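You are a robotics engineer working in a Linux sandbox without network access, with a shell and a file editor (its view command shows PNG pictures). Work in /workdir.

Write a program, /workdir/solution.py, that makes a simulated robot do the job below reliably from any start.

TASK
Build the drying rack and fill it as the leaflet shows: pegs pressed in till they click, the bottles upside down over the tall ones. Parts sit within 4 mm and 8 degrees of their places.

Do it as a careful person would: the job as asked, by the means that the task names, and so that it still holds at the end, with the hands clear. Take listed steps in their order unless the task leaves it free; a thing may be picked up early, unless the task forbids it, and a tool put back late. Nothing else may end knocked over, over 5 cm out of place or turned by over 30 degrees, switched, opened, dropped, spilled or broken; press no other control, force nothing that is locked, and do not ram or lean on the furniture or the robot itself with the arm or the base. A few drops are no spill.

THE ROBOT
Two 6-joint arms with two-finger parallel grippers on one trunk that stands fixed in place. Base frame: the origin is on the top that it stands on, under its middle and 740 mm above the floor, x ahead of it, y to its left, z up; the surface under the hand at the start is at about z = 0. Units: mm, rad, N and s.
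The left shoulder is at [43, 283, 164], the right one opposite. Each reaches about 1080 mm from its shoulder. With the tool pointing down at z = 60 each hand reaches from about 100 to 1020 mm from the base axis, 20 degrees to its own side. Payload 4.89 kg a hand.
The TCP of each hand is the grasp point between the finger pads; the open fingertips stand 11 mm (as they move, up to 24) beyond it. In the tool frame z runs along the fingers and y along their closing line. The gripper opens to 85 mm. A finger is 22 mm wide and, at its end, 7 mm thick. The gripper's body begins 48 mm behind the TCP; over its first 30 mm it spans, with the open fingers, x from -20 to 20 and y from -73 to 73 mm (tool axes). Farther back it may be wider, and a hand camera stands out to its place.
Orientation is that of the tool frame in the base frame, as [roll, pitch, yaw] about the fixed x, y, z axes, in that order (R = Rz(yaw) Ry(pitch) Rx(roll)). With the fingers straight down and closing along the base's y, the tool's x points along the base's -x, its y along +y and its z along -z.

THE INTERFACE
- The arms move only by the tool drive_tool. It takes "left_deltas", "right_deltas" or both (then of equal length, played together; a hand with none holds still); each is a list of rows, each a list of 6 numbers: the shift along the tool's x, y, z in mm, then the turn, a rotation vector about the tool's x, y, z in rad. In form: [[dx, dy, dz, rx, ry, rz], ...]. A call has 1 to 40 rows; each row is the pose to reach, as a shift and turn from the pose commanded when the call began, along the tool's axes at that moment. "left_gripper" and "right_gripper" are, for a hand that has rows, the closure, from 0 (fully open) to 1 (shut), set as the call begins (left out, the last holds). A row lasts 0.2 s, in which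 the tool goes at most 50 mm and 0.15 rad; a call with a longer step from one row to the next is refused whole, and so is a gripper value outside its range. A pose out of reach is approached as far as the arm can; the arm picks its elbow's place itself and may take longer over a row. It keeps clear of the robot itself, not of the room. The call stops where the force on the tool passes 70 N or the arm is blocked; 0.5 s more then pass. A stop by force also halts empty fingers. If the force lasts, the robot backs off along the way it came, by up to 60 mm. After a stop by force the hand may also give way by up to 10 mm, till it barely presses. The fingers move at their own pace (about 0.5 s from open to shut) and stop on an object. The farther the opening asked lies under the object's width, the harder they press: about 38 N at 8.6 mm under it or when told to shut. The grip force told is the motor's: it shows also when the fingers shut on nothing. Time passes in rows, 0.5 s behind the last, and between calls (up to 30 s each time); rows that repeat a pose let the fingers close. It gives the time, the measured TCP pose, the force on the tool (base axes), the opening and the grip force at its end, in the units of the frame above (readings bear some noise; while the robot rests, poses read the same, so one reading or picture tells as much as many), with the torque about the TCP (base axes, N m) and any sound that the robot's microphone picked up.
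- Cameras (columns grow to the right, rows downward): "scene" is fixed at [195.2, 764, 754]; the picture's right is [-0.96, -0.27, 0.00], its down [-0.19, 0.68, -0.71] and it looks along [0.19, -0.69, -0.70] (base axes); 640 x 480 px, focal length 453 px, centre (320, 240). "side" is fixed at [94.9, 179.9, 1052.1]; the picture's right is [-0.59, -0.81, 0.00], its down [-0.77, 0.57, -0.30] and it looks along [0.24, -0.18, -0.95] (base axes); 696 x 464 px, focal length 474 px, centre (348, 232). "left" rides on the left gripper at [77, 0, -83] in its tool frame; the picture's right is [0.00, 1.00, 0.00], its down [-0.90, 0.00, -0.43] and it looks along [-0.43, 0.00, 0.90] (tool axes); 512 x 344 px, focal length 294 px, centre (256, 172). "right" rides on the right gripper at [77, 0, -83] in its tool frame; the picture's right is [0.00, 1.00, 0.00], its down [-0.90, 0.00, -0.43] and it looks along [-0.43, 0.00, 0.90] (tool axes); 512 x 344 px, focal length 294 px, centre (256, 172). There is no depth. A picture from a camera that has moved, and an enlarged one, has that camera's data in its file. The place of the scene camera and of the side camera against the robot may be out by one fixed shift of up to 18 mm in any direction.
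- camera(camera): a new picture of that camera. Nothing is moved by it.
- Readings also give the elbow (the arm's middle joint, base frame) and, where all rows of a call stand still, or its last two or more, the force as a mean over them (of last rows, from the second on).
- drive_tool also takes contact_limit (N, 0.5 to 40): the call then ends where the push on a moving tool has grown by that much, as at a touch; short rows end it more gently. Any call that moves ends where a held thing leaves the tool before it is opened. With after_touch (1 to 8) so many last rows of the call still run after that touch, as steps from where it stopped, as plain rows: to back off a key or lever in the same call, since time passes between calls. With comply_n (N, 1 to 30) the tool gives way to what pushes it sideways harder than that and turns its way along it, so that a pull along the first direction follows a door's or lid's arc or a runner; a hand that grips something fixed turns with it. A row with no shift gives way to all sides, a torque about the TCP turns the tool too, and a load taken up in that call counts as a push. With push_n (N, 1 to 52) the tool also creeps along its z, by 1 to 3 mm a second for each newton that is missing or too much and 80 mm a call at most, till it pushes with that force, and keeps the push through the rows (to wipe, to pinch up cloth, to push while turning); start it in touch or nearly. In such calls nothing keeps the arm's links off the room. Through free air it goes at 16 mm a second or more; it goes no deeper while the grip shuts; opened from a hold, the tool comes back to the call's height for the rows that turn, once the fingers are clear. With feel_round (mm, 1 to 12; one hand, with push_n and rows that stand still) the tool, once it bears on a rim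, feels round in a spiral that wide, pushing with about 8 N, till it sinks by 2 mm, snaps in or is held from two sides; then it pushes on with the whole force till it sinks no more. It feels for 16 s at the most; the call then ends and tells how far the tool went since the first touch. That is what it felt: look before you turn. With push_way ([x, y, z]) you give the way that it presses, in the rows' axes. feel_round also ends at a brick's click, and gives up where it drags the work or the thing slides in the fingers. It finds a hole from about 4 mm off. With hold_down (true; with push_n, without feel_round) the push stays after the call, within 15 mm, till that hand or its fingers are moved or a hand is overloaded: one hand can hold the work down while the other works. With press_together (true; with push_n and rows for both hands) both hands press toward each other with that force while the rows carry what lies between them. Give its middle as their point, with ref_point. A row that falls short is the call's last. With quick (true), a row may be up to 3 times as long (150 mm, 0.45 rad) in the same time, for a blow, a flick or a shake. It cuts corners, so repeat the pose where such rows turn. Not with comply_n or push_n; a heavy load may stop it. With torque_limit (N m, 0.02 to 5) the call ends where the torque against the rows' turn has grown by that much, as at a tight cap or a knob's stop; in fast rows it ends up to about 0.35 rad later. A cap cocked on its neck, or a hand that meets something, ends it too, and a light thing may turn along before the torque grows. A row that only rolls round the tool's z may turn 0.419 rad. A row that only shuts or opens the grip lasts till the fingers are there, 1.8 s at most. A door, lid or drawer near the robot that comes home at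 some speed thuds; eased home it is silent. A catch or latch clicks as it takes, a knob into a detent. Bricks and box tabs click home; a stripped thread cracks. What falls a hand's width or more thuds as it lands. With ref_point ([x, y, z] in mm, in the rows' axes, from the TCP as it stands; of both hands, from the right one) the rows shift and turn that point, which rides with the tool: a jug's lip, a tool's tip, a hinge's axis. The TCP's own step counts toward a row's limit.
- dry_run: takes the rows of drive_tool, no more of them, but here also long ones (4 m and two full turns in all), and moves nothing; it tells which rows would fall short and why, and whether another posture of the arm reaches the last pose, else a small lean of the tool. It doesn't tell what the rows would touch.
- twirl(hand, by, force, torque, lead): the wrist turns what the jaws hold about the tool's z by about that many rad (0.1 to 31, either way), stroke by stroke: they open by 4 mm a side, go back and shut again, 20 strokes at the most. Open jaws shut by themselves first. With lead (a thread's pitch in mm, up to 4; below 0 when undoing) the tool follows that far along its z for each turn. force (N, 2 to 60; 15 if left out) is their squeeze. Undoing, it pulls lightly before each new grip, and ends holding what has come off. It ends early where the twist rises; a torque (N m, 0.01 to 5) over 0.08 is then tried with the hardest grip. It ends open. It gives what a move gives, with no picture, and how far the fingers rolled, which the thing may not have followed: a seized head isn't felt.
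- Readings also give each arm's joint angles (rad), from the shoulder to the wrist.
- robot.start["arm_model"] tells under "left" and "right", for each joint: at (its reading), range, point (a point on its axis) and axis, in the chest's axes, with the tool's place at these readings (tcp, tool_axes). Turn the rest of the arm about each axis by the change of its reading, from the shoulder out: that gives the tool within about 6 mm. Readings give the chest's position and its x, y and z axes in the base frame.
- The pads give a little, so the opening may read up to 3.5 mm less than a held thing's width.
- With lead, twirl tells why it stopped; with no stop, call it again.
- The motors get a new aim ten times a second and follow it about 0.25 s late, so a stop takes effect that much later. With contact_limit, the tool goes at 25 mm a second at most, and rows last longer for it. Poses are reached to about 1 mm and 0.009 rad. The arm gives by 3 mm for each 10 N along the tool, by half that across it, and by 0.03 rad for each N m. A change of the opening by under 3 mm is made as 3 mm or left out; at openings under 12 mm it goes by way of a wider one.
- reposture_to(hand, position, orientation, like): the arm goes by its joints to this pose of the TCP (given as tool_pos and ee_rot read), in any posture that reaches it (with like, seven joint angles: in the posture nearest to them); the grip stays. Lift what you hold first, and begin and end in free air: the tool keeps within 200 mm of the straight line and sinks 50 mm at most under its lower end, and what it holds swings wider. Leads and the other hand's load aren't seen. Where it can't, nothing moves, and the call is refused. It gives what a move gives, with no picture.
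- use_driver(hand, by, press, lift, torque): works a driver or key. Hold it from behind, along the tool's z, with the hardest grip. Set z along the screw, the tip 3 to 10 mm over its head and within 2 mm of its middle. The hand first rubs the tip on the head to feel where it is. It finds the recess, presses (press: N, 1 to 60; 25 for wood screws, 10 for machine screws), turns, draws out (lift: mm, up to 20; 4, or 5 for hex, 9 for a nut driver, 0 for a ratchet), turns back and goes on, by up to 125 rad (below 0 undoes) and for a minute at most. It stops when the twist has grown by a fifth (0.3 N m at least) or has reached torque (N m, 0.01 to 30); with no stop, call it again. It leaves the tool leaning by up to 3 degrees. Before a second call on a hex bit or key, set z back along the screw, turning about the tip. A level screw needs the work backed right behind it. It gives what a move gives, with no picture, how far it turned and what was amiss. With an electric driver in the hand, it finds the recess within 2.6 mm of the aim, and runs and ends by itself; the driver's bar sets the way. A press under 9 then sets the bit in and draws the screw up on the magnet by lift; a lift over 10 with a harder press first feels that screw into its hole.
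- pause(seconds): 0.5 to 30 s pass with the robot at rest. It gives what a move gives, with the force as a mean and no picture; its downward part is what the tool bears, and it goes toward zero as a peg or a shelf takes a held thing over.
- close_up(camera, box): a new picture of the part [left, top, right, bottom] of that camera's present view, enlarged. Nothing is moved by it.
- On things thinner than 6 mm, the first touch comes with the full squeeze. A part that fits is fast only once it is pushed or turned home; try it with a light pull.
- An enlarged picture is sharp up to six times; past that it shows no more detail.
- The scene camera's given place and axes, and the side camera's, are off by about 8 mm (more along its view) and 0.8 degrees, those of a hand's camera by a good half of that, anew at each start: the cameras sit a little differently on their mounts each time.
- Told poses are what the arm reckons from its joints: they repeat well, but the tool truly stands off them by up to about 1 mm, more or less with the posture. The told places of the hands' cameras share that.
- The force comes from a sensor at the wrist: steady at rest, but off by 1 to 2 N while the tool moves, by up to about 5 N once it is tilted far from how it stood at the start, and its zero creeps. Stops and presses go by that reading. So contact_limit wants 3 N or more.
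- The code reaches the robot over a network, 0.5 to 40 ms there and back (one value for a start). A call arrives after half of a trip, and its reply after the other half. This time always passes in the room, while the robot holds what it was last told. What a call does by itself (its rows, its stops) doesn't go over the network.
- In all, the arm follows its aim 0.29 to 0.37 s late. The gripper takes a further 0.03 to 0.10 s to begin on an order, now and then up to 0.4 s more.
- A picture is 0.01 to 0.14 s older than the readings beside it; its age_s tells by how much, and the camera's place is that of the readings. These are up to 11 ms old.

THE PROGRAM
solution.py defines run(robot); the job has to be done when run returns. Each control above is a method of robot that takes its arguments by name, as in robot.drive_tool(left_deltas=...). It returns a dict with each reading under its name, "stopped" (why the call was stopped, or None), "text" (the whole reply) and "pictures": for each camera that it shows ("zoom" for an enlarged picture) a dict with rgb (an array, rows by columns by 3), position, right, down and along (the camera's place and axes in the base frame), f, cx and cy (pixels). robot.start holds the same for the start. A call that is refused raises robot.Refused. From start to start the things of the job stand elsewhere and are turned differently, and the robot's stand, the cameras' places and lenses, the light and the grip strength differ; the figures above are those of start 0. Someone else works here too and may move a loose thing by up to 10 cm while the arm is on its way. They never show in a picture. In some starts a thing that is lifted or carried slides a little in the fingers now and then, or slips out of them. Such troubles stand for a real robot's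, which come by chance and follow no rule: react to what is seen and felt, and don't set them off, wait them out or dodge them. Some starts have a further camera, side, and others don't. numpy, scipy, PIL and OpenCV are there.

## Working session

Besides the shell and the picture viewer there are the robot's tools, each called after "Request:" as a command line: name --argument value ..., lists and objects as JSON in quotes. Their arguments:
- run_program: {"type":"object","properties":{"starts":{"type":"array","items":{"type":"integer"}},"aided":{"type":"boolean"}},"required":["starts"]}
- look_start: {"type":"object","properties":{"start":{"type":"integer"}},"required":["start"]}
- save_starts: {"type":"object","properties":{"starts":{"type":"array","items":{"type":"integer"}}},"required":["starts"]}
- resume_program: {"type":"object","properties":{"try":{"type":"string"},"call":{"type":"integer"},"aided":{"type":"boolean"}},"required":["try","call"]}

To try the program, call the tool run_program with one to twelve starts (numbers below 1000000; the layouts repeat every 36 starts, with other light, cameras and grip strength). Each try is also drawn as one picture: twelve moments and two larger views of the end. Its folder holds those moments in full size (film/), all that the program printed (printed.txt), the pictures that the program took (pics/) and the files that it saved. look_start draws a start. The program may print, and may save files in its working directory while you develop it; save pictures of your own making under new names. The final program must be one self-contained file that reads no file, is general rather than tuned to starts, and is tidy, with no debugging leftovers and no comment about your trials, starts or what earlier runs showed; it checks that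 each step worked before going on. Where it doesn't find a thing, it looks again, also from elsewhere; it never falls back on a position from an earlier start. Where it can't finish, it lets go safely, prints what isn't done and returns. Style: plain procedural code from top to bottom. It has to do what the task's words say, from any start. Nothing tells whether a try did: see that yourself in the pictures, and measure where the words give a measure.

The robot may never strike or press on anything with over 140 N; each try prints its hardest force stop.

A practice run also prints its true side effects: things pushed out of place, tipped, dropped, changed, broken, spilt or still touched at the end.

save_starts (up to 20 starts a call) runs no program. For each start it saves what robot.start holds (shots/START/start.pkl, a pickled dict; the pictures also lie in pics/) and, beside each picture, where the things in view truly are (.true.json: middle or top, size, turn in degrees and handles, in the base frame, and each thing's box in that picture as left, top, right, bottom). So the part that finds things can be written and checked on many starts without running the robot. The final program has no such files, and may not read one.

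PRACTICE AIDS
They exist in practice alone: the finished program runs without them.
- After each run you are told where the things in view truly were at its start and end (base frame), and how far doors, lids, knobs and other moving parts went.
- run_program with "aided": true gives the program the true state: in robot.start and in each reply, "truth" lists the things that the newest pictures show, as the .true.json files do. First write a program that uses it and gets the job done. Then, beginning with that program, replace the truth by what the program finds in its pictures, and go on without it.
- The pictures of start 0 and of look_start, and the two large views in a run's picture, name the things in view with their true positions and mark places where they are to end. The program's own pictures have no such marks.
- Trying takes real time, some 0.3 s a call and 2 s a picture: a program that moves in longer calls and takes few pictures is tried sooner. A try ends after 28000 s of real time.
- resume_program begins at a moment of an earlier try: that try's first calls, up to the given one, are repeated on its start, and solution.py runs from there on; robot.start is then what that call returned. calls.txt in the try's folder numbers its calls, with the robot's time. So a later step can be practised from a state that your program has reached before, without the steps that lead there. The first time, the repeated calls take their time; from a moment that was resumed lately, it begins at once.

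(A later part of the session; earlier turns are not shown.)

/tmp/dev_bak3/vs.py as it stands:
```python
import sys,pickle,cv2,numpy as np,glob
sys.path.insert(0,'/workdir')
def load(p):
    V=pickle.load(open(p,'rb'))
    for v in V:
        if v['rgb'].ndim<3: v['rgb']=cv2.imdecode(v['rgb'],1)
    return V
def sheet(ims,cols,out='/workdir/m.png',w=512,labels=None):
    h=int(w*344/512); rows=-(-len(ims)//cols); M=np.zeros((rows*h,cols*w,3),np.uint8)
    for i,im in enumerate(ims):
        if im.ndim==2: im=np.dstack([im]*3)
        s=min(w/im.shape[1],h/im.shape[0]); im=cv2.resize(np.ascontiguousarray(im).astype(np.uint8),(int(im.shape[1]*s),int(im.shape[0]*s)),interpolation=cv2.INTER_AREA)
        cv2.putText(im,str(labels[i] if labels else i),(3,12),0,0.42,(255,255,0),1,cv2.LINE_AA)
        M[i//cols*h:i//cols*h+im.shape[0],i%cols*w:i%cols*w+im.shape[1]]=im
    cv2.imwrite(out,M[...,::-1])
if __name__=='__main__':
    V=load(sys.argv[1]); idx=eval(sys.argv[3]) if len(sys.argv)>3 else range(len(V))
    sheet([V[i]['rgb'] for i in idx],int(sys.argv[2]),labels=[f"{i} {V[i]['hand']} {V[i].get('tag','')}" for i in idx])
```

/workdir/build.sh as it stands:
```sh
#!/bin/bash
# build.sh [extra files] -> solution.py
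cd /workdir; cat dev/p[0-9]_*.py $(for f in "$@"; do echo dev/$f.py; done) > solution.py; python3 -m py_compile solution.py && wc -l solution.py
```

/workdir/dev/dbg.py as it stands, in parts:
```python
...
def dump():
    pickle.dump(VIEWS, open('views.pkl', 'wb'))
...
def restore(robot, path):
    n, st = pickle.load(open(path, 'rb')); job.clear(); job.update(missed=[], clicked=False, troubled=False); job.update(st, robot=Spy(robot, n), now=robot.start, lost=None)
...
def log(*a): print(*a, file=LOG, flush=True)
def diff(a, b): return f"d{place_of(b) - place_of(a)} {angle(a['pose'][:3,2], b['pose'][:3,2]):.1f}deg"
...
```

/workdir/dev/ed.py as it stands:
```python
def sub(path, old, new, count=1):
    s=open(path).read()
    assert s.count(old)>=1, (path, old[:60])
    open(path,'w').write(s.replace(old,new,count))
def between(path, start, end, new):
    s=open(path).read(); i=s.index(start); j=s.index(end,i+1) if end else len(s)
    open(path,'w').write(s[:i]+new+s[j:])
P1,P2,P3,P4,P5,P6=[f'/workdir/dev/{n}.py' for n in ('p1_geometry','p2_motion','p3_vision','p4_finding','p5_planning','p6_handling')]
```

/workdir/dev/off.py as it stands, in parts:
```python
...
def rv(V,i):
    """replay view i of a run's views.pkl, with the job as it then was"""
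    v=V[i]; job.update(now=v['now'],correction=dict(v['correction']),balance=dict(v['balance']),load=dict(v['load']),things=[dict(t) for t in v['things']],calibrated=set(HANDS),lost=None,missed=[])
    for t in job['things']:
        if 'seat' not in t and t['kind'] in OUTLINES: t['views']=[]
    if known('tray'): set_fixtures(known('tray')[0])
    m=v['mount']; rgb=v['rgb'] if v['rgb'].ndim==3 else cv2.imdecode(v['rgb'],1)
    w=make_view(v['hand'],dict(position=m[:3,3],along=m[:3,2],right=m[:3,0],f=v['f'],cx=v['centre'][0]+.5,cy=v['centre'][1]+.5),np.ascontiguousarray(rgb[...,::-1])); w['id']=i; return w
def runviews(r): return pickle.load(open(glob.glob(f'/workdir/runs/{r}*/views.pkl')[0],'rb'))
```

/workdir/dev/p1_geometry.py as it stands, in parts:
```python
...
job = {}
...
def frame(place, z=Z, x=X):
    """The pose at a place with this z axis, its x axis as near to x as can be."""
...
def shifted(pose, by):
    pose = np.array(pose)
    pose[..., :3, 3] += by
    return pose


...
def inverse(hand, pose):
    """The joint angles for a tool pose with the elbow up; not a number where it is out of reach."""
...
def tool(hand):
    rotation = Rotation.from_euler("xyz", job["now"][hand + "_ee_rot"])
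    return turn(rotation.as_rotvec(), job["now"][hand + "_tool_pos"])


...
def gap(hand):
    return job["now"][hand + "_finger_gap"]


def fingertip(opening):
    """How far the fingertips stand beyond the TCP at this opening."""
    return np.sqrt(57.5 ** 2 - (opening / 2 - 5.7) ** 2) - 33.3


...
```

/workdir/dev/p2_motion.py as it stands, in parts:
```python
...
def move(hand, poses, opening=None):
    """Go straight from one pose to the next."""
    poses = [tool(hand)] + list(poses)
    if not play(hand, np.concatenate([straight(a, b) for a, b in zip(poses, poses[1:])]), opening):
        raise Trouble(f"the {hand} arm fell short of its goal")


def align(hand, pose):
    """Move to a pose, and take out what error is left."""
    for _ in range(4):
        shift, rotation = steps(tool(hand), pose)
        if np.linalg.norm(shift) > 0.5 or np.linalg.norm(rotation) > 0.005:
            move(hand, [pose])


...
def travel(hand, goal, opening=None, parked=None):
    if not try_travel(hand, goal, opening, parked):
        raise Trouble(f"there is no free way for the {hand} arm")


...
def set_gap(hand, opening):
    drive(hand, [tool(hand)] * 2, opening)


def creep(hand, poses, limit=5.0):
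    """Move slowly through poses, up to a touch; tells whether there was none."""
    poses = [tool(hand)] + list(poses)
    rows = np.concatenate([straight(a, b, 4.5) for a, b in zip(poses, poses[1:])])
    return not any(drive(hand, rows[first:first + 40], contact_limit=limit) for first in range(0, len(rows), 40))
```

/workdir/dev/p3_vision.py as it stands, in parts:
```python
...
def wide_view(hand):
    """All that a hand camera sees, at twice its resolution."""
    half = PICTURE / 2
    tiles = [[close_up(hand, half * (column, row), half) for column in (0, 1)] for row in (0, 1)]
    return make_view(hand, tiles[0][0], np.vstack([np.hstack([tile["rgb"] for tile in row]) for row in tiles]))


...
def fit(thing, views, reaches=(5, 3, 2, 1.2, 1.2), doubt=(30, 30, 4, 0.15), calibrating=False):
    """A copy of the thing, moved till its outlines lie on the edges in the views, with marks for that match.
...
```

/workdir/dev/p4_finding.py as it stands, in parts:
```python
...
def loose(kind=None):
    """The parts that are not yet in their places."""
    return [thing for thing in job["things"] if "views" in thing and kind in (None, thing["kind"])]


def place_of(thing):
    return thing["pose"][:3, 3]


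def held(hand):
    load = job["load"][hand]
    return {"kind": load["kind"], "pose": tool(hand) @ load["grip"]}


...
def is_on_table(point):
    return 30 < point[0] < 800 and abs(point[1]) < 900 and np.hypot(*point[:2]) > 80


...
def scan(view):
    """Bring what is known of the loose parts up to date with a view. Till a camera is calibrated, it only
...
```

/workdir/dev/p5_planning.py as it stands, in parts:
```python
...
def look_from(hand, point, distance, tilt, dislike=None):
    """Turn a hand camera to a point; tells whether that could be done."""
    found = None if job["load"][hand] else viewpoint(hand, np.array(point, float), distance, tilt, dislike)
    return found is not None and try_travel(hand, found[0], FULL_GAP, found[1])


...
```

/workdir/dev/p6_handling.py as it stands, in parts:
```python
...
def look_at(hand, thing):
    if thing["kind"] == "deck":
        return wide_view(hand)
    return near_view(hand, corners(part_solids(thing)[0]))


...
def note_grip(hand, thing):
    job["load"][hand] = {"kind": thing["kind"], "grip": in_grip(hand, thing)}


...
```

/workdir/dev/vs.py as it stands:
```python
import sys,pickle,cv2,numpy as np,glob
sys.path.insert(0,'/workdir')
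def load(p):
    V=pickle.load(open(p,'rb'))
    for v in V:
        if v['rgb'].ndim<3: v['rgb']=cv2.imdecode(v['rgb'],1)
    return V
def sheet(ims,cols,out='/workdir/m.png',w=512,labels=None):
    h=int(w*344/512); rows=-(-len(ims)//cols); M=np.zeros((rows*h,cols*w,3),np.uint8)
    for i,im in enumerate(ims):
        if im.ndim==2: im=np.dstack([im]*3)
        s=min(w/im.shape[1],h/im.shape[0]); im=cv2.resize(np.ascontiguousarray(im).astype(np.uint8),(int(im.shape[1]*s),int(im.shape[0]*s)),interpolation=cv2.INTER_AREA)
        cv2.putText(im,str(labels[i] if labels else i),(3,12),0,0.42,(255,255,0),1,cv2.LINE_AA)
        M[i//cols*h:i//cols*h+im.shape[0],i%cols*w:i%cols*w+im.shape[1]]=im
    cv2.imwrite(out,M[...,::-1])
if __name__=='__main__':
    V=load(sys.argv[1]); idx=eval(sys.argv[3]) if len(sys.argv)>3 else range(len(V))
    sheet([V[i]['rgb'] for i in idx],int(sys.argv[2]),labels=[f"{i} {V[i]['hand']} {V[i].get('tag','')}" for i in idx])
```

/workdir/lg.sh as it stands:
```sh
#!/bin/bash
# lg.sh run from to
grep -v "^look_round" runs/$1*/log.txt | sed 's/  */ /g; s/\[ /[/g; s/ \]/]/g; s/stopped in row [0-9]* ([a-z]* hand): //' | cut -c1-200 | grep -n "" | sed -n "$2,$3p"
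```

```bash
cd /workdir && ./lg.sh 018 1 400 | grep -v " scan v" | cut -c1-170 | head -200
```

```text
1: plan seal [314.04 -199.85 18.84] z[-0.01 0.01 1.] m0.77: right put lean 1 pitch 0 grip [0. 0. 18.47] open 47.4
3: plan seal [315.22 -200.61 17.38] z[-0.01 -0.01 1.] m0.93: left put lean 1 pitch 0 grip [0. 0. 18.47] open 47.4
5: plan seal [315.53 -199.96 16.47] z[0. -0. 1.] m0.88: right put lean 0 pitch 0 grip [0. 0. 18.47] open 47.4
7: plan seal [315.49 -199.91 16.51] z[0. -0. 1.] m0.88: right put lean 0 pitch 0 grip [0. 0. 21.47] open 47.4
8: #376 right {} pos [314. -201. 68.5] F [0.3 -0.2 1.] gap 47.2 grip 0.1 | 
9: #377 right {} pos [315.4 -200.9 68.4] F [0.1 0.1 0.7] gap 47.2 grip 0.1 | 
10: #378 right {} pos [314.4 -199.9 69.3] F [0. -0.4 0.6] gap 47.2 grip 0.0 | 
11: #379 right {} pos [314.4 -200.9 68.4] F [0.3 0.5 0.5] gap 47.2 grip 0.1 | 
12: #380 right {'contact_limit': 5.0} pos [314.6 -200.1 39.2] F [0.2 -0.3 1.1] gap 47.2 grip 0.1 | 
13: #382 right {'right_gripper': 0.54} pos [314.6 -200.1 39.2] F [0.1 0.2 0.7] gap 39.7 grip 1.3 | 
14: #384 right {} pos [314.6 -201.1 51.3] F [-0.4 0.1 0.1] gap 39.7 grip 0.7 | 
15: #386 right {'contact_limit': 5.0} pos [314.6 -200. 38.5] F [-0.1 -0.4 0.8] gap 39.7 grip 0.3 | 
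16: #387 right {'right_gripper': 0.58} pos [314.6 -200. 38.4] F [-0.2 0. 0.7] gap 36.0 grip 0.3 | 
17: #389 right {} pos [314.7 -201.1 51.2] F [0.5 -0.3 -0.2] gap 35.5 grip 0.0 | 
18: #391 right {'contact_limit': 5.0} pos [314.6 -201. 43.] F [-0.1 -0.7 2.6] gap 35.5 grip 0.1 | touch
19: #392 right {'right_gripper': 0.61} pos [314.5 -200.9 43.4] F [-0.5 0.5 2.8] gap 32.3 grip 0.0 | 
20: #394 right {} pos [315.5 -201.1 49.9] F [-0.2 -0.3 -0.5] gap 32.3 grip 0.0 | 
21: #396 right {'contact_limit': 5.0} pos [314.8 -200.4 43.3] F [0.3 0.2 2.3] gap 32.3 grip 0.2 | touch
22: #397 right {'right_gripper': 0.65} pos [314.9 -200.3 44.3] F [0.3 0.2 0.3] gap 29.6 grip 0.0 | 
23: #399 right {} pos [314.5 -200.5 49.7] F [0.4 0.1 -0.4] gap 29.6 grip 0.1 | 
24: #401 right {'contact_limit': 5.0} pos [314.1 -200.6 43.9] F [0. -0.4 2.2] gap 29.6 grip 0.3 | touch
25: #402 right {'right_gripper': 0.68} pos [314.1 -200.6 44.1] F [0. -0.7 1.4] gap 26.4 grip 0.2 | 
26: #404 right {} pos [314.9 -200.6 49.9] F [-0.1 -0.6 0.1] gap 26.4 grip 0.1 | 
27: #406 right {'contact_limit': 5.0} pos [315.3 -200.5 43.9] F [0. 0.2 1.] gap 26.4 grip 0.0 | touch
28: #407 right {'right_gripper': 0.45} pos [315.2 -200.5 43.8] F [-0.1 0.2 0.3] gap 47.7 grip 0.0 | 
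29: #408 right {'right_gripper': 0.65} pos [314.4 -200.4 43.8] F [-0.4 -0.3 0.3] gap 30.4 grip 0.0 | 
30: #409 right {} pos [315. -200.6 148.5] F [0.1 0. 0.1] gap 30.4 grip 0.0 | 
31: #413 right {'contact_limit': 5.0} pos [314.4 -200.8 43.7] F [0. -0.1 0.8] gap 30.4 grip 0.0 | touch
32: let go at [314.79 -200.5 17.21] tilt 1.2 lean 1 F [0.0, -0.1, 0.8]
33:empty 30.4 0.0
34:take ['holder', (40, -85)] #418 t504
35: plan holder [141.9 -279.39 14.91] z[-1. 0.06 -0.01] m0.75: left hand over lean 1 pitch 90 grip [6.75 0. 11.22] open 40.5
38: plan holder [142.45 -280.11 14.08] z[-0.99 0.13 0.08] m0.74: left hand over lean 5 pitch 90 grip [6.75 0. 14.22] open 40.5
40: fit take holder v[20] [145.52 -278.06 14.08] d[1.2 0.08 -2.5] 1.3deg m0.89 s1.00 
41: fit take holder v[17, 18, 20] [144.47 -278.02 16.83] d[0.15 0.12 0.25] 0.6deg m0.74 s1.00 
42: fit take holder v[21] [145.73 -277.91 14.73] d[1.27 0.11 -2.1] 0.6deg m0.80 s1.00 
43: fit take holder v[17, 18, 20, 21] [144.52 -277.92 16.78] d[0.05 0.1 -0.05] 0.5deg m0.73 s1.00 
44:!! Trouble: the holder lies otherwise than it seemed. #439
45:take ['holder', (40, -85)] #440 t547
46: plan holder [144.52 -277.92 16.78] z[-1. 0.07 -0.] m0.73: left hand over lean 0 pitch 90 grip [6.75 0. 8.22] open 40.5
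49: plan holder [144.58 -278.24 16.57] z[-1. 0.08 0.01] m0.88: left hand over lean 0 pitch 90 grip [6.75 0. 11.22] open 40.5
51: fit take holder v[25] [145.59 -278.01 14.16] d[0.85 0.03 -2.25] 0.2deg m0.88 s1.00 
52: fit take holder v[22, 23, 25] [144.66 -278.07 16.6] d[-0.08 -0.03 0.19] 0.0deg m0.82 s1.00 
53: fit take holder v[26] [146.17 -278.17 14.76] d[1.51 -0.09 -1.85] 0.8deg m0.81 s1.00 
54: fit take holder v[22, 23, 25, 26] [144.74 -278.03 16.57] d[0.08 0.04 -0.03] 0.1deg m0.80 s1.00 
55: close left True err [0.37 0.21 -0.5] gap 32.3 grip 19.9 F [-1.2, 0.0, 1.2]
56:hand_over ['left'] #463 t573
57: fit find_in_hand holder v[27, 28] [369.68 170.59 239.05] d[-0.35 0.06 -0.19] 0.6deg m0.75 s0.78 
58: close right True err [-0.54 0.04 -0.79] gap 32.8 grip 26.0 F [-0.6, 0.0, 0.4]
59:put ['right', (40, -85)] #476 t600
60: fit check_grip holder v[29] [359.98 -105.74 168.95] d[0.03 0.21 0.12] 0.5deg m0.78 s0.58 
61: fit refit_deck deck v[30] [321.28 -19.83 23.63] d[0.5 0.95 -0.] 0.0deg m0.68 s0.57 
62: #488 right {'contact_limit': 5.0} pos [360.5 -104.8 59.5] F [0.7 0. 1.9] gap 32.3 grip 19.7 | touch
63: let go at [360.8 -105.26 53.23] tilt 0.3 lean 0 F [0.7, 0.0, 1.9]
64: fit refit_deck deck v[31] [321.55 -19.51 23.62] d[0.27 0.33 -0.01] 0.0deg m0.89 s0.63 
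65: fit is_seated holder v[31] [361.1 -104.78 54.37] d[0.12 -0.01 -0.01] 0.0deg m0.69 s0.80 
66: seated holder (40, -85) True
67:checkpoint 8 call 495 time 616.3
68:take ['bottle', (40, 84)] #495 t616
69: plan bottle [451.58 -223.23 62.6] z[0. -0. -1.] m0.63: right hand over lean 0 pitch 180 grip [0. 0. 20.84] open 52.0
71: plan bottle [451.61 -223.68 62.25] z[0. 0. -1.] m0.63: right hand over lean 0 pitch 180 grip [0. 0. 20.84] open 52.0
73:!! Trouble: things have been moved near the bottle. #505
74:take ['bottle', (40, 84)] #505 t624
75: plan bottle [451.22 -223.19 61.88] z[0. -0. -1.] m0.64: right hand over lean 0 pitch 180 grip [0. 0. 20.84] open 52.0
77: plan bottle [451.03 -223.25 62.2] z[0. -0. -1.] m0.64: right hand over lean 0 pitch 180 grip [0. 0. 20.84] open 52.0
79: fit take bottle v[36] [451.06 -223.06 62.36] d[-0.13 0.13 0.25] 0.1deg m0.65 s1.00 
80: fit take bottle v[33, 34, 36] [451.06 -223.17 62.21] d[-0.14 0.02 0.1] 0.0deg m0.64 s1.00 
81: fit take bottle v[37] [451.03 -223.28 62.23] d[-0.03 -0.1 0.02] 0.1deg m0.64 s1.00 
82: fit take bottle v[33, 34, 36, 37] [451.05 -223.2 62.21] d[-0. -0.02 0.] 0.0deg m0.63 s1.00 
83: close right True err [-0.58 -0.26 0.05] gap 42.9 grip 18.3 F [-0.1, 0.1, 1.1]
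84:hand_over ['right'] #525 t648
85: fit find_in_hand bottle v[38, 39] [336.1 -194.97 420.] d[-0.31 0.92 -0.01] 0.5deg m0.69 s0.82 
86: close left True err [0.25 -0.46 -0.43] gap 41.9 grip 16.7 F [0.5, 4.0, 3.3]
87:put ['left', (40, 84)] #534 t666
88: fit check_grip bottle v[40] [363.49 66.27 201.53] d[0.6 1.47 -0.2] 0.8deg m0.60 s0.41 
89: fit refit_deck deck v[41] [321.36 -18.79 23.62] d[-0.19 0.72 0.] 0.0deg m0.87 s0.56 
90: #546 left {'contact_limit': 5.0} pos [362.2 65.4 101.4] F [-0.3 0.2 2.5] gap 41.9 grip 17.1 | touch
91: let go at [362.42 65.73 80.13] tilt 0.4 lean 0 F [-0.3, 0.2, 2.5]
92: fit refit_deck deck v[42] [321.61 -18.97 23.63] d[0.26 -0.18 0.] 0.0deg m0.72 s0.55 
93: fit is_seated bottle v[42] [362.8 66.01 79.62] d[0.45 1.34 -0.01] 0.1deg m0.76 s1.00 
94: seated bottle (40, 84) True
95:checkpoint 13 call 553 time 692.5
96:take ['bottle', (40, 26)] #553 t692
97: plan bottle [473.39 -353.29 62.19] z[0. -0. -1.] m0.66: right hand over lean 0 pitch 180 grip [0. 0. 20.84] open 52.0
99: plan bottle [473.27 -353.05 62.2] z[0. -0. -1.] m0.64: right hand over lean 0 pitch 180 grip [0. 0. 20.84] open 52.0
101: fit take bottle v[45] [473.01 -353.14 62.51] d[-0.2 0.05 0.28] 0.0deg m0.69 s1.00 
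102: fit take bottle v[35, 43, 45] [473.24 -353.12 62.2] d[0.03 0.06 -0.03] 0.0deg m0.66 s1.00 
103: fit take bottle v[46] [473.05 -352.99 62.45] d[-0.2 0.13 0.25] 0.0deg m0.65 s1.00 
104: fit take bottle v[35, 43, 45, 46] [473.23 -353.08 62.2] d[-0.02 0.04 0.] 0.0deg m0.66 s1.00 
105: close right True err [0.05 -0.67 -0.16] gap 42.4 grip 18.4 F [-0.4, -0.2, 1.5]
106:hand_over ['right'] #573 t718
107: fit find_in_hand bottle v[47, 48] [377.39 -171.6 400.01] d[0.26 0.36 0.6] 0.4deg m0.77 s0.83 
108: close left True err [0.05 0.03 -0.09] gap 42.4 grip 17.9 F [-0.9, 1.2, 2.1]
109:put ['left', (40, 26)] #585 t740
110: fit check_grip bottle v[49] [362.78 8.9 200.66] d[0.46 1.2 -0.11] 0.9deg m0.49 s0.43 
111: fit find_in_hand bottle v[49, 50] [362.01 8.15 199.48] d[-0.19 0.48 -1.29] 0.5deg m0.59 s0.62 
112: fit find_in_hand bottle v[49, 50] [361.93 8.28 199.46] d[-0.27 0.61 -1.31] 0.4deg m0.59 s0.62 
113: fit find_in_hand bottle v[49, 50] [362.21 7.8 199.46] d[0.01 0.14 8.7] 1.1deg m0.58 s0.64 
114: fit find_in_hand bottle v[49, 50] [361.4 10.21 186.61] d[-0.8 2.54 5.84] 2.4deg m0.30 s0.66 
115: fit find_in_hand bottle v[49, 50] [361.96 8.35 199.47] d[-1.58 -1.58 -1.73] 16.8deg m0.56 s0.63 
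116: fit find_in_hand bottle v[49, 50] [362.99 10. 186.81] d[-0.55 0.06 -4.38] 12.7deg m0.29 s0.66 
117: fit find_in_hand bottle v[49, 50] [363.76 9.98 180.12] d[0.21 0.05 -1.07] 11.1deg m0.32 s0.67 
118: fit find_in_hand bottle v[49, 50] [359.38 12.52 198.08] d[-1.48 7.13 -3.05] 3.9deg m0.20 s0.57 
119: fit find_in_hand bottle v[49, 50] [361.18 8.03 186.03] d[0.33 2.64 -5.11] 7.2deg m0.22 s0.62 
120: fit find_in_hand bottle v[49, 50] [360.91 8.17 182.53] d[0.05 2.78 1.4] 4.9deg m0.23 s0.68 
121: fit find_in_hand bottle v[49, 50] [363.37 15.05 201.02] d[-1.39 3.06 -1.36] 1.2deg m0.29 s0.90 
122: fit find_in_hand bottle v[49, 50] [364.01 11.74 191.42] d[-0.75 -0.25 -0.97] 1.2deg m0.22 s0.94 
123: fit find_in_hand bottle v[49, 50] [365.35 9.73 182.33] d[0.59 -2.26 -0.06] 4.9deg m0.20 s0.81 
124: fit find_in_hand bottle v[49, 50] [358.35 6.22 199.02] d[-1.27 2.92 -3.25] 1.3deg m0.15 s0.56 
125: fit find_in_hand bottle v[49, 50] [357.47 4.24 184.93] d[-2.16 0.93 -7.34] 3.5deg m0.17 s0.72 
126: fit find_in_hand bottle v[49, 50] [358.69 4.59 182.77] d[-0.94 1.28 0.5] 1.1deg m0.18 s0.73 
127: fit refit_deck deck v[51] [321.62 -19.04 23.63] d[0.01 -0.07 0.] 0.0deg m0.88 s0.58 
128: #599 left {'contact_limit': 5.0} pos [361.4 6.5 101.1] F [-0.4 -0.3 2.6] gap 42.4 grip 17.5 | touch
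129: let go at [361.55 6.69 78.88] tilt 0.1 lean 1 F [-0.4, -0.3, 2.6]
130: fit refit_deck deck v[52] [321.72 -19.1 23.63] d[0.1 -0.06 0.] 0.0deg m0.70 s0.61 
131: fit is_seated bottle v[52] [362.09 6.57 79.64] d[0.15 0. -0.] 0.0deg m0.76 s1.00 
132: seated bottle (40, 26) True
133:checkpoint 14 call 606 time 767.9
134:take ['bottle', (40, -32)] #606 t768
135: plan bottle [483.08 -496.34 21.62] z[0.1 0.99 0.02] m0.78: right hand over lean 1 pitch 90 grip [0. 0. 6.84] open 52.0
137: plan bottle [483.22 -496.32 21.17] z[0.1 0.99 0.01] m0.74: right hand over lean 1 pitch 90 grip [0. 0. 6.84] open 52.0
139: fit take bottle v[55] [483.03 -496.5 21.26] d[-0.01 -0.21 0.02] 0.6deg m0.80 s1.00 
140: fit take bottle v[44, 53, 55] [483.11 -496.29 21.29] d[0.06 -0.01 0.05] 0.0deg m0.75 s1.00 
141: fit take bottle v[56] [482.76 -496.32 21.37] d[-0.35 -0.03 0.08] 0.7deg m0.75 s1.00 
142: fit take bottle v[44, 53, 55, 56] [483. -496.25 21.41] d[-0.11 0.04 0.12] 0.1deg m0.74 s1.00 
143: close right True err [-0.04 -0.08 -0.55] gap 42.4 grip 18.6 F [-0.4, 0.3, 5.4]
144:hand_over ['right'] #626 t796
145: fit find_in_hand bottle v[57, 58] [355.04 -70.96 367.17] d[0.28 0.87 0.22] 1.0deg m0.74 s0.75 
146: close left True err [0.09 -0.1 -0.51] gap 41.6 grip 16.7 F [-1.1, 1.8, 3.0]
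147:put ['left', (40, -32)] #639 t818
148: fit check_grip bottle v[59] [361.4 -51.43 200.35] d[0.07 0.78 -0.2] 0.8deg m0.44 s0.41 
149: fit find_in_hand bottle v[59, 60] [361. -52.47 199.38] d[-0.43 -0.26 -1.27] 0.7deg m0.57 s0.64 
150: fit find_in_hand bottle v[59, 60] [360.46 -51.63 199.16] d[-0.97 0.58 -1.49] 1.0deg m0.56 s0.63 
151: fit find_in_hand bottle v[59, 60] [361.18 -52.8 199.42] d[-0.25 -0.59 8.77] 1.1deg m0.56 s0.66 
152: fit find_in_hand bottle v[59, 60] [361.72 -50.59 187.05] d[0.29 1.62 6.4] 3.1deg m0.30 s0.65 
153: fit find_in_hand bottle v[59, 60] [360.66 -51.92 199.2] d[-2.17 -2.09 -1.89] 16.7deg m0.55 s0.63 
154: fit find_in_hand bottle v[59, 60] [361.84 -50.59 187.79] d[-0.98 -0.76 -3.29] 13.6deg m0.28 s0.64 
155: fit find_in_hand bottle v[59, 60] [362.6 -50.18 179.02] d[-0.22 -0.35 -2.07] 11.0deg m0.27 s0.69 
156: fit find_in_hand bottle v[59, 60] [362.16 -48.3 200.36] d[2.12 6.3 -0.69] 6.9deg m0.24 s0.57 
157: fit find_in_hand bottle v[59, 60] [362.14 -53.61 187.73] d[2.1 0.99 -3.33] 6.6deg m0.20 s0.68 
158: fit find_in_hand bottle v[59, 60] [360.68 -52.26 181.33] d[0.64 2.34 0.28] 2.9deg m0.18 s0.69 
159: fit find_in_hand bottle v[59, 60] [362.83 -42.2 200.73] d[-1.26 5.46 -1.58] 0.9deg m0.28 s0.88 
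160: fit find_in_hand bottle v[59, 60] [362.98 -48.53 192.67] d[-1.11 -0.87 0.36] 1.7deg m0.20 s1.00 
161: fit find_in_hand bottle v[59, 60] [364.08 -48.34 181.91] d[-0.01 -0.68 -0.4] 4.2deg m0.20 s0.78 
162: fit find_in_hand bottle v[59, 60] [357.97 -55.68 199.81] d[-0.79 1.1 -2.44] 4.6deg m0.13 s0.56 
163: fit find_in_hand bottle v[59, 60] [358.76 -56. 186.3] d[0.01 0.78 -5.95] 2.7deg m0.17 s0.68 
164: fit find_in_hand bottle v[59, 60] [359.85 -54.39 183.32] d[1.09 2.38 1.07] 2.6deg m0.16 s0.73 
165: fit refit_deck deck v[61] [321.61 -18.93 23.64] d[-0.11 0.17 0.] 0.0deg m0.86 s0.64 
166: #654 left {'contact_limit': 5.0} pos [361.6 -51.6 101.7] F [-0.9 -0.5 2.9] gap 41.3 grip 15.9 | touch
167: let go at [361.21 -52.19 79.09] tilt 0.2 lean 1 F [-0.9, -0.5, 2.9]
168: fit refit_deck deck v[62] [321.48 -19.02 23.64] d[-0.13 -0.09 0.] 0.0deg m0.73 s0.66 
169: fit is_seated bottle v[62] [361.09 -52.3 79.64] d[-0.05 -0.87 -0.] 0.0deg m0.72 s1.00 
170: seated bottle (40, -32) True
171:checkpoint 15 call 661 time 850.0
172:take ['brush', (40, -85)] #661 t850
173: plan brush [382.15 -354.71 69.44] z[0. -0. 1.] m0.82: right put lean 0 pitch 0 grip [0. 0. 35.98] open 29.5
175: plan brush [378.51 -354.77 70.48] z[0.07 -0. 1.] m0.76: right put lean 4 pitch 0 grip [0. 0. 35.98] open 29.5
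177: fit take brush v[65] [381.76 -354.8 70.28] d[1.73 -0.09 0.17] 2.0deg m0.87 s0.80 
178: fit take brush v[44, 63, 65] [381.89 -354.79 70.15] d[1.86 -0.09 0.04] 1.4deg m0.81 s0.81 
179: fit take brush v[66] [382.4 -355.17 69.3] d[0.51 -0.37 -0.85] 0.9deg m0.82 s0.81 
180: fit take brush v[44, 63, 65, 66] [382.12 -354.92 69.32] d[0.23 -0.12 -0.83] 0.1deg m0.80 s0.81 
181: close right True err [-0.33 0.04 -0.5] gap 21.6 grip 19.4 F [0.2, -0.5, 1.9]
182:put ['right', (40, -85)] #680 t875
183: fit check_grip brush v[67] [360.55 -104.31 206.88] d[0.25 0.3 -0.24] 0.6deg m0.87 s0.71 
184: fit refit_deck deck v[68] [321.41 -19.49 23.64] d[-0.07 -0.47 0.] 0.0deg m0.84 s0.57 
185: #693 right {'contact_limit': 5.0} pos [361.2 -104.5 126.4] F [0.2 0.1 1.6] gap 21.6 grip 18.8 | touch
186: let go at [360.9 -104.6 89.92] tilt 0.2 lean 0 F [0.2, 0.1, 1.6]
187: fit refit_deck deck v[69] [321.66 -19.95 23.64] d[0.25 -0.47 -0.] 0.0deg m0.84 s0.58 
188: fit is_seated brush v[69] [360.79 -104.9 90.66] d[-0.25 0.33 0.01] 0.0deg m0.76 s0.55 
189: seated brush (40, -85) True
190:checkpoint 16 call 700 time 900.4
191:take ['yellow peg', (-42, -27)] #700 t900
192: plan yellow peg [176.04 296.68 6.8] z[-0.84 0.54 -0.08] m0.64: left hand over lean 30 pitch 125 grip [0. 0. 24.19] open 21.0
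194: plan yellow peg [177.33 296.07 6.82] z[-0.85 0.52 -0.09] m0.81: left hand over lean 40 pitch 135 grip [-2.12 0. 24.07] open 21.0
196: fit take yellow peg v[72] [177.15 295.48 6.94] d[-0.05 -0.17 -0.45] 0.2deg m0.84 s1.00 
197: fit take yellow peg v[70, 72] [177.18 295.5 7.55] d[-0.02 -0.15 0.16] 0.1deg m0.88 s1.00 
198: fit take yellow peg v[73] [176.76 295.72 6.93] d[-0.42 0.23 -0.62] 0.8deg m0.85 s1.00 
199: fit take yellow peg v[70, 72, 73] [177.09 295.55 7.53] d[-0.09 0.05 -0.02] 0.1deg m0.86 s1.00 
200: close left True err [0.26 0.11 0.1] gap 12.8 grip 33.0 F [-1.3, -0.5, 2.7]
201:hand_over ['left'] #720 t924
202: fit find_in_hand yellow peg v[74, 75] [439.64 133.92 352.94] d[-0.24 -0.48 0.12] 3.1deg m0.75 s0.53 
203: close right True err [-0.5 0.1 -0.35] gap 12.5 grip 32.7 F [-0.9, 0.3, 0.2]
204:put ['right', (-42, -27)] #732 t946
205: fit check_grip yellow peg v[76] [273.74 -69.3 161.68] d[0.74 0.24 0.18] 2.2deg m0.54 s0.35 
206: fit find_in_hand yellow peg v[76, 77] [273.84 -68.84 162.51] d[0.61 0.44 0.9] 2.4deg m0.76 s0.53 
207: fit refit_deck deck v[78] [321.35 -19.8 23.64] d[-0.31 0.16 0.] 0.0deg m0.73 s0.42 
208: #746 right {'contact_limit': 5.0} pos [277.9 -51.5 86.7] F [0.3 0.3 0.8] gap 12.5 grip 32.7 | touch
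209: #747 right {'push_n': 10} pos [278.2 -51.4 86.4] F [-2. -0.7 10.6] gap 12.5 grip 32.8 | 
210: #748 right {'push_n': 10, 'feel_round': 4} pos [278. -52.3 83.9] F [0.7 0. 9.4] gap 12.5 grip 33.0 | the right tool went since the first touch: [-0.3, -0.7, -2.4]
211: #749 right {'push_n': 3} pos [277.5 -52. 84.2] F [1.4 0.7 3.] gap 12.5 grip 32.7 | 
212: #750 right {'push_n': 17} pos [277.1 -51.7 83.2] F [0. -2.3 16.6] gap 12.5 grip 33.0 | 
213: #751 right {'push_n': 24} pos [277.8 -52.3 82.2] F [-1.3 -0.3 23.5] gap 12.5 grip 33.1 | 
214: #752 right {'push_n': 31} pos [277.6 -51.3 75.3] F [-1.9 -0.8 26.6] gap 12.5 grip 32.5 | heard: snap
215: #753 right {'push_n': 14} pos [277.5 -51.8 75.3] F [0.7 4.2 12.8] gap 12.5 grip 33.1 | 
216: #754 right {'push_n': 3} pos [276.7 -52.3 75.5] F [1.2 1.1 2.5] gap 12.5 grip 32.5 | 
217: let go at [278.22 -47.12 43.48] tilt 0.3 lean 12 F [1.2, 1.1, 2.5]
218:checkpoint 6 call 757 time 995.5
219:take ['yellow peg', (-42, -81)] #757 t996
220: plan yellow peg [277.98 356.04 12.47] z[0.86 0.51 -0.02] m0.92: right hand over lean 1 pitch 90 grip [-6. 0. 19.19] open 21.0
222: plan yellow peg [277.91 355.8 12.28] z[0.86 0.5 -0.01] m0.90: right hand over lean 1 pitch 90 grip [-6. 0. 19.19] open 21.0
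```

View /workdir/runs/018_start24/film.png

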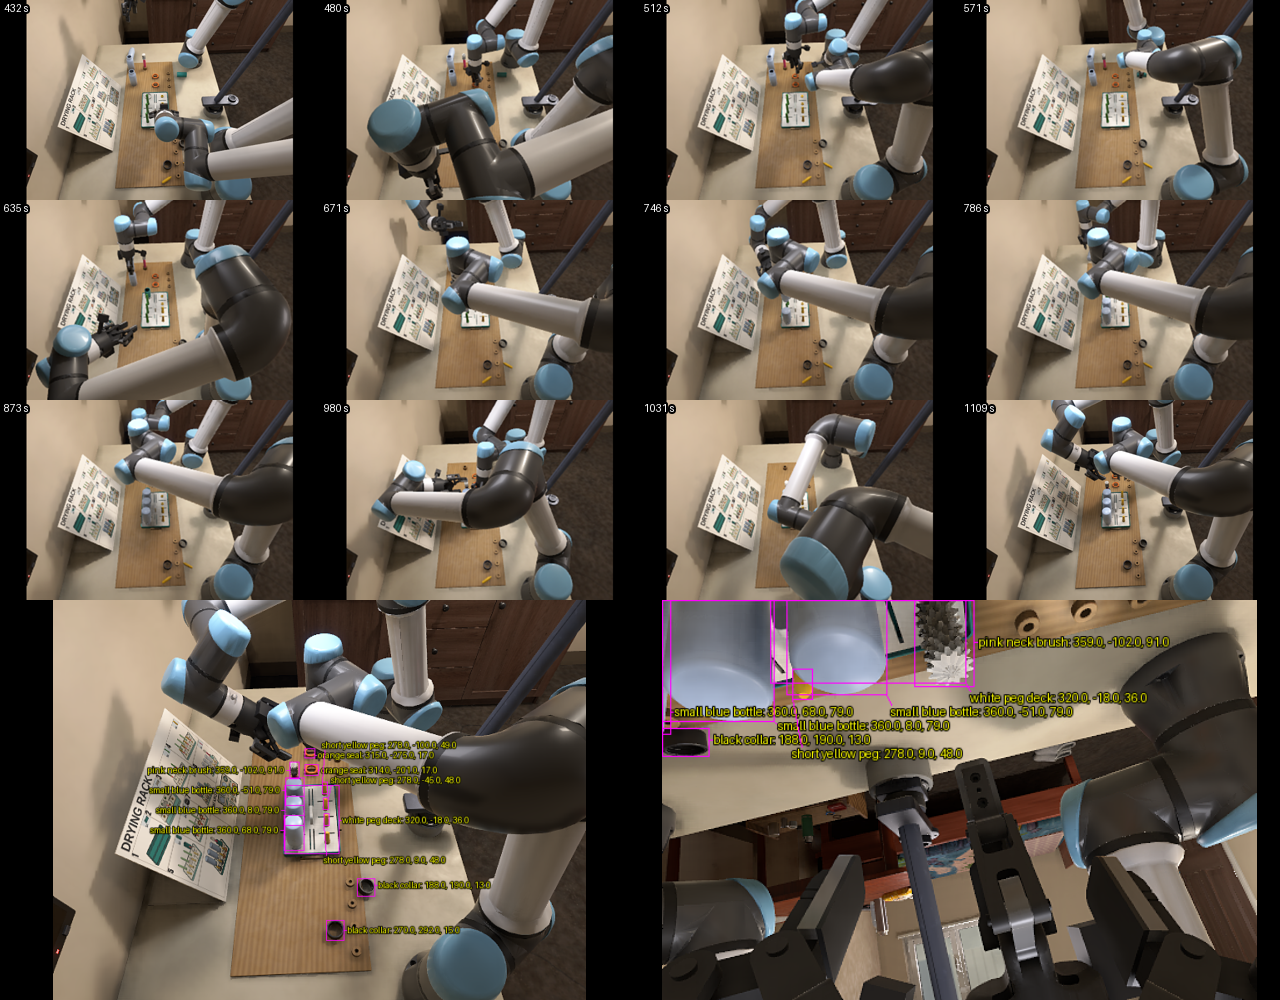

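```bash
cd /workdir && ./lg.sh 018 222 400 | grep -v " scan v" | cut -c1-170 | head -50; cat > /tmp/a.py <<'E'
exec(open('/workdir/dev/off.py').read())
V=runviews('018')
idx=(0,1,2,3,4,5,6,7,8,9,14,15)
sheet([rv(V,i)['rgb'] for i in idx],3,labels=idx)
E
python3 /tmp/a.py
```

```text
222: plan yellow peg [277.91 355.8 12.28] z[0.86 0.5 -0.01] m0.90: right hand over lean 1 pitch 90 grip [-6. 0. 19.19] open 21.0
224: fit take yellow peg v[81] [277.86 355.41 12.87] d[-0.11 -0.04 0.29] 0.2deg m0.90 s1.00 
225: fit take yellow peg v[79, 81] [277.93 355.43 12.55] d[-0.04 -0.02 -0.02] 0.4deg m0.90 s1.00 
226: fit take yellow peg v[82] [277.86 355.55 12.72] d[-0.06 0.11 0.17] 0.1deg m0.88 s1.00 
227: fit take yellow peg v[79, 81, 82] [277.93 355.5 12.52] d[0. 0.06 -0.03] 0.1deg m0.89 s1.00 
228: close right True err [-0.36 0.45 0.11] gap 12.8 grip 32.9 F [0.4, -0.1, 1.1]
229:hand_over ['right'] #780 t1042
230: fit find_in_hand yellow peg v[83, 84] [304.48 -180.44 344.71] d[1.43 -1.16 -0.4] 1.6deg m0.86 s0.44 
231: close left True err [0.22 -0.23 0.28] gap 12.5 grip 32.3 F [-0.9, 3.0, 2.8]
232:put ['left', (-42, -81)] #791 t1066
233: fit check_grip yellow peg v[85] [278.1 -101.43 163.43] d[0.32 0.22 -0.16] 0.6deg m0.50 s0.44 
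234: fit find_in_hand yellow peg v[85, 86] [278.01 -100.75 164.94] d[0.22 0.8 1.15] 2.0deg m0.68 s0.49 
235: fit refit_deck deck v[87] [321.14 -20.05 23.64] d[-0.21 -0.25 0.] 0.0deg m0.74 s0.32 
236: #805 left {'contact_limit': 5.0} pos [278.9 -102. 84.9] F [-0.4 0.2 1.8] gap 12.5 grip 32.2 | touch
237: #806 left {'push_n': 10} pos [279.3 -102.4 84.4] F [-1.7 1.8 9.2] gap 12.5 grip 32.9 | 
238: #807 left {'push_n': 10, 'feel_round': 4} pos [279.2 -102.4 81.1] F [0. -1.4 8.3] gap 12.5 grip 33.0 | the left tool went since the first touch: [0.0, 0.1, -3.2]
239: #808 left {'push_n': 3} pos [278.7 -101.5 81.] F [-1. -2.3 3.6] gap 12.5 grip 33.0 | 
240: #809 left {'push_n': 17} pos [279.2 -101.6 78.7] F [-2.2 0. 15.] gap 12.5 grip 32.6 | heard: snap
241: #810 left {'push_n': 14} pos [279. -101.6 78.6] F [-0.4 -0.1 13.4] gap 12.5 grip 32.9 | 
242: #811 left {'push_n': 3} pos [278.4 -101.3 78.6] F [-0.8 -2.4 3.6] gap 12.5 grip 32.7 | 
243: let go at [278.39 -100.33 47.85] tilt 0.5 lean 1 F [-0.8, -2.4, 3.6]
244:checkpoint 7 call 814 time 1109.5
```

View /workdir/m.png

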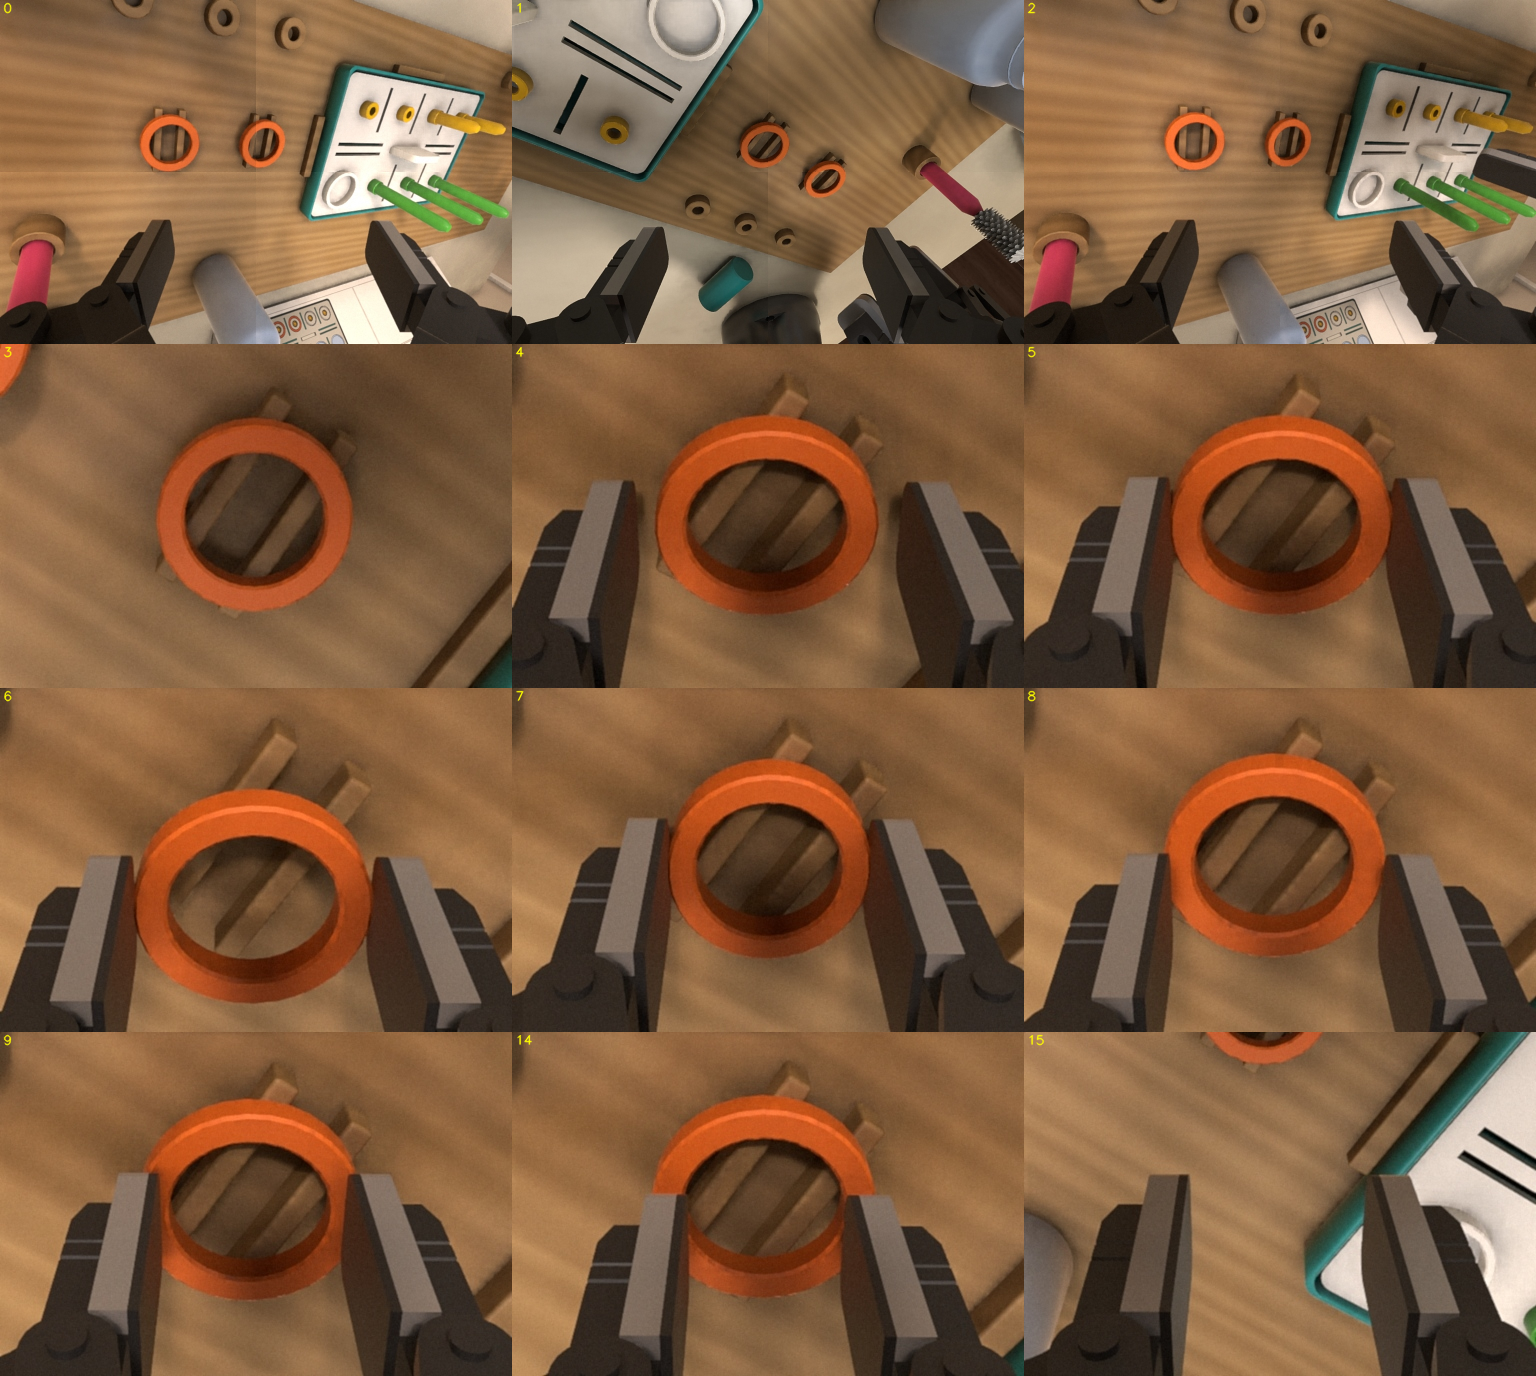

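```bash
cd /workdir
cat > dev/e9.py <<'E'
def run(robot):
    restore(robot, '/workdir/runs/016_start24/cp_4.pkl')
    job['things'] = [t for t in job['things'] if is_on_table(place_of(t))]
    hand = 'right'
    def locate(near):
        look_from(hand, near, 230, 25); scan(wide_view(hand))
        look_from(hand, near, 200, 0); scan(wide_view(hand))
        return min(loose('seal'), key=lambda t: np.linalg.norm(place_of(t) - near))
    def test(thing, beyond, gaps, touch=False):
        for g in gaps:
            pose = frame(place_of(thing) + (fingertip(39) - beyond) * Z, -Z, -X)
            move(hand, [shifted(pose, 30 * Z)], 47); align(hand, shifted(pose, 30 * Z))
            creep(hand, [pose], 3)
            z0 = tool(hand)[2, 3]
            set_gap(hand, g); f0 = job['now'][hand + '_grip_force']; z1 = tool(hand)[2, 3]
            note_grip(hand, thing); look_at(hand, thing)
            move(hand, [shifted(pose, 10 * Z)])
            for _ in range(2): move(hand, [shifted(pose, 10 * Z + 20 * X), shifted(pose, 10 * Z)])
            job['now'] = job['robot'].pause(seconds=15)
            v = look_at(hand, held(hand)); found = fit(held(hand), [v], (4, 2, 1.2), (2, 2, 2, .05))
            log(f"beyond {beyond} tip-z {z0 - fingertip(47):.1f} {z1 - fingertip(g):.1f} ring-z {place_of(thing)[2]:.1f} ask {g} gap {gap(hand)} grip {f0} {job['now'][hand + '_grip_force']} v{v['id']} m{found['match']:.2f} {diff(held(hand), found)}")
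            job['load'][hand] = None
            creep(hand, [pose], 3); set_gap(hand, 47); move(hand, [shifted(pose, 60 * Z)])
            found = fit(thing, [look_at(hand, thing)], (6, 4, 2, 1.2), (6, 6, .3, .01)); log('   after', diff(thing, found), found['match'].round(2)); thing.update(found)
    try:
        thing = locate(np.array([315, -200, 17.]))
        pose = frame(place_of(thing) + 130 * Z, -Z, -X); travel(hand, inverse(hand, pose), 47)
        test(thing, 7, (37, 34, 31, 27))
        test(thing, 4.5, (37, 34, 31))
        pose = frame(place_of(thing) + (fingertip(39) - 7) * Z, -Z, -X)
        creep(hand, [pose]); set_gap(hand, 34); move(hand, [shifted(pose, 40 * Z), shifted(pose, 40 * Z + (0, -37, 0)), shifted(pose, 40 * Z + (-45, -37, 0))])
        creep(hand, [shifted(pose, (-45, -37, -12))], 3); set_gap(hand, 47); move(hand, [shifted(tool(hand), 60 * Z)])
        thing['pose'] = shifted(thing['pose'], (-45, -37, -8))
        found = fit(thing, [look_at(hand, thing)], (6, 4, 2, 1.2), (6, 6, .3, .01)); log('   dropped', diff(thing, found), found['match'].round(2)); thing.update(found)
        test(thing, 5, (39, 37, 34, 31, 27))
    finally:
        dump()
E
./build.sh dbg e9
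```

```text
1949 solution.py
```

Request:
resume_program --try "016_start24" --call 357 --aided true

```text
start 24: the program ran to its end; ended at 842 s after 212 calls; force stops 0; side effects: none; picture: runs/019_start24/film.png
truly, at the start (base frame, mm): white peg deck middle [410.0, 250.0, 24.0], turned -90.0 degrees; small blue bottle middle [451.0, -223.0, 62.0], turned -92.0 degrees; small blue bottle middle [483.0, -496.0, 21.0], turned 174.0 degrees; small blue bottle middle [473.0, -353.0, 62.0], turned 160.0 degrees; black collar middle [270.0, 292.0, 15.0], turned -74.0 degrees; orange seal middle [315.0, -200.0, 17.0], turned -90.0 degrees; black collar middle [188.0, 190.0, 14.0], turned 88.0 degrees; orange seal middle [315.0, -275.0, 17.0], turned -90.0 degrees; teal brush holder middle [144.0, -278.0, 16.0], turned 86.0 degrees; pink neck brush middle [382.0, -355.0, 70.0], turned -90.0 degrees; tall green peg middle [230.0, -190.0, 51.0], turned -90.0 degrees; tall green peg middle [230.0, -245.0, 51.0], turned -90.0 degrees; tall green peg middle [230.0, -300.0, 51.0], turned -90.0 degrees; short yellow peg middle [177.0, 295.0, 8.0], turned -43.0 degrees; short yellow peg middle [246.0, 235.0, 12.0], turned -142.0 degrees; short yellow peg middle [277.0, 356.0, 12.0], turned -56.0 degrees
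truly, at the end (base frame, mm): white peg deck middle [322.0, -19.0, 36.0], turned -90.0 degrees; small blue bottle middle [453.0, -223.0, 62.0], turned -91.0 degrees; small blue bottle middle [483.0, -496.0, 21.0], turned 174.0 degrees; small blue bottle middle [475.0, -353.0, 62.0], turned 160.0 degrees; black collar middle [271.0, 292.0, 15.0], turned -74.0 degrees; orange seal middle [269.0, -244.0, 9.0], turned -91.0 degrees; black collar middle [188.0, 189.0, 13.0], turned 88.0 degrees; orange seal middle [317.0, -275.0, 17.0], turned -90.0 degrees; teal brush holder middle [144.0, -278.0, 16.0], turned 86.0 degrees; pink neck brush middle [385.0, -355.0, 70.0], turned -90.0 degrees; tall green peg middle [363.0, 64.0, 67.0], turned -74.0 degrees; tall green peg middle [363.0, 7.0, 67.0], turned -59.0 degrees; tall green peg middle [362.0, -52.0, 67.0], turned -79.0 degrees; short yellow peg middle [177.0, 295.0, 8.0], turned -92.0 degrees; short yellow peg middle [281.0, 8.0, 48.0], turned 105.0 degrees; short yellow peg middle [278.0, 356.0, 12.0], turned -56.0 degrees
```

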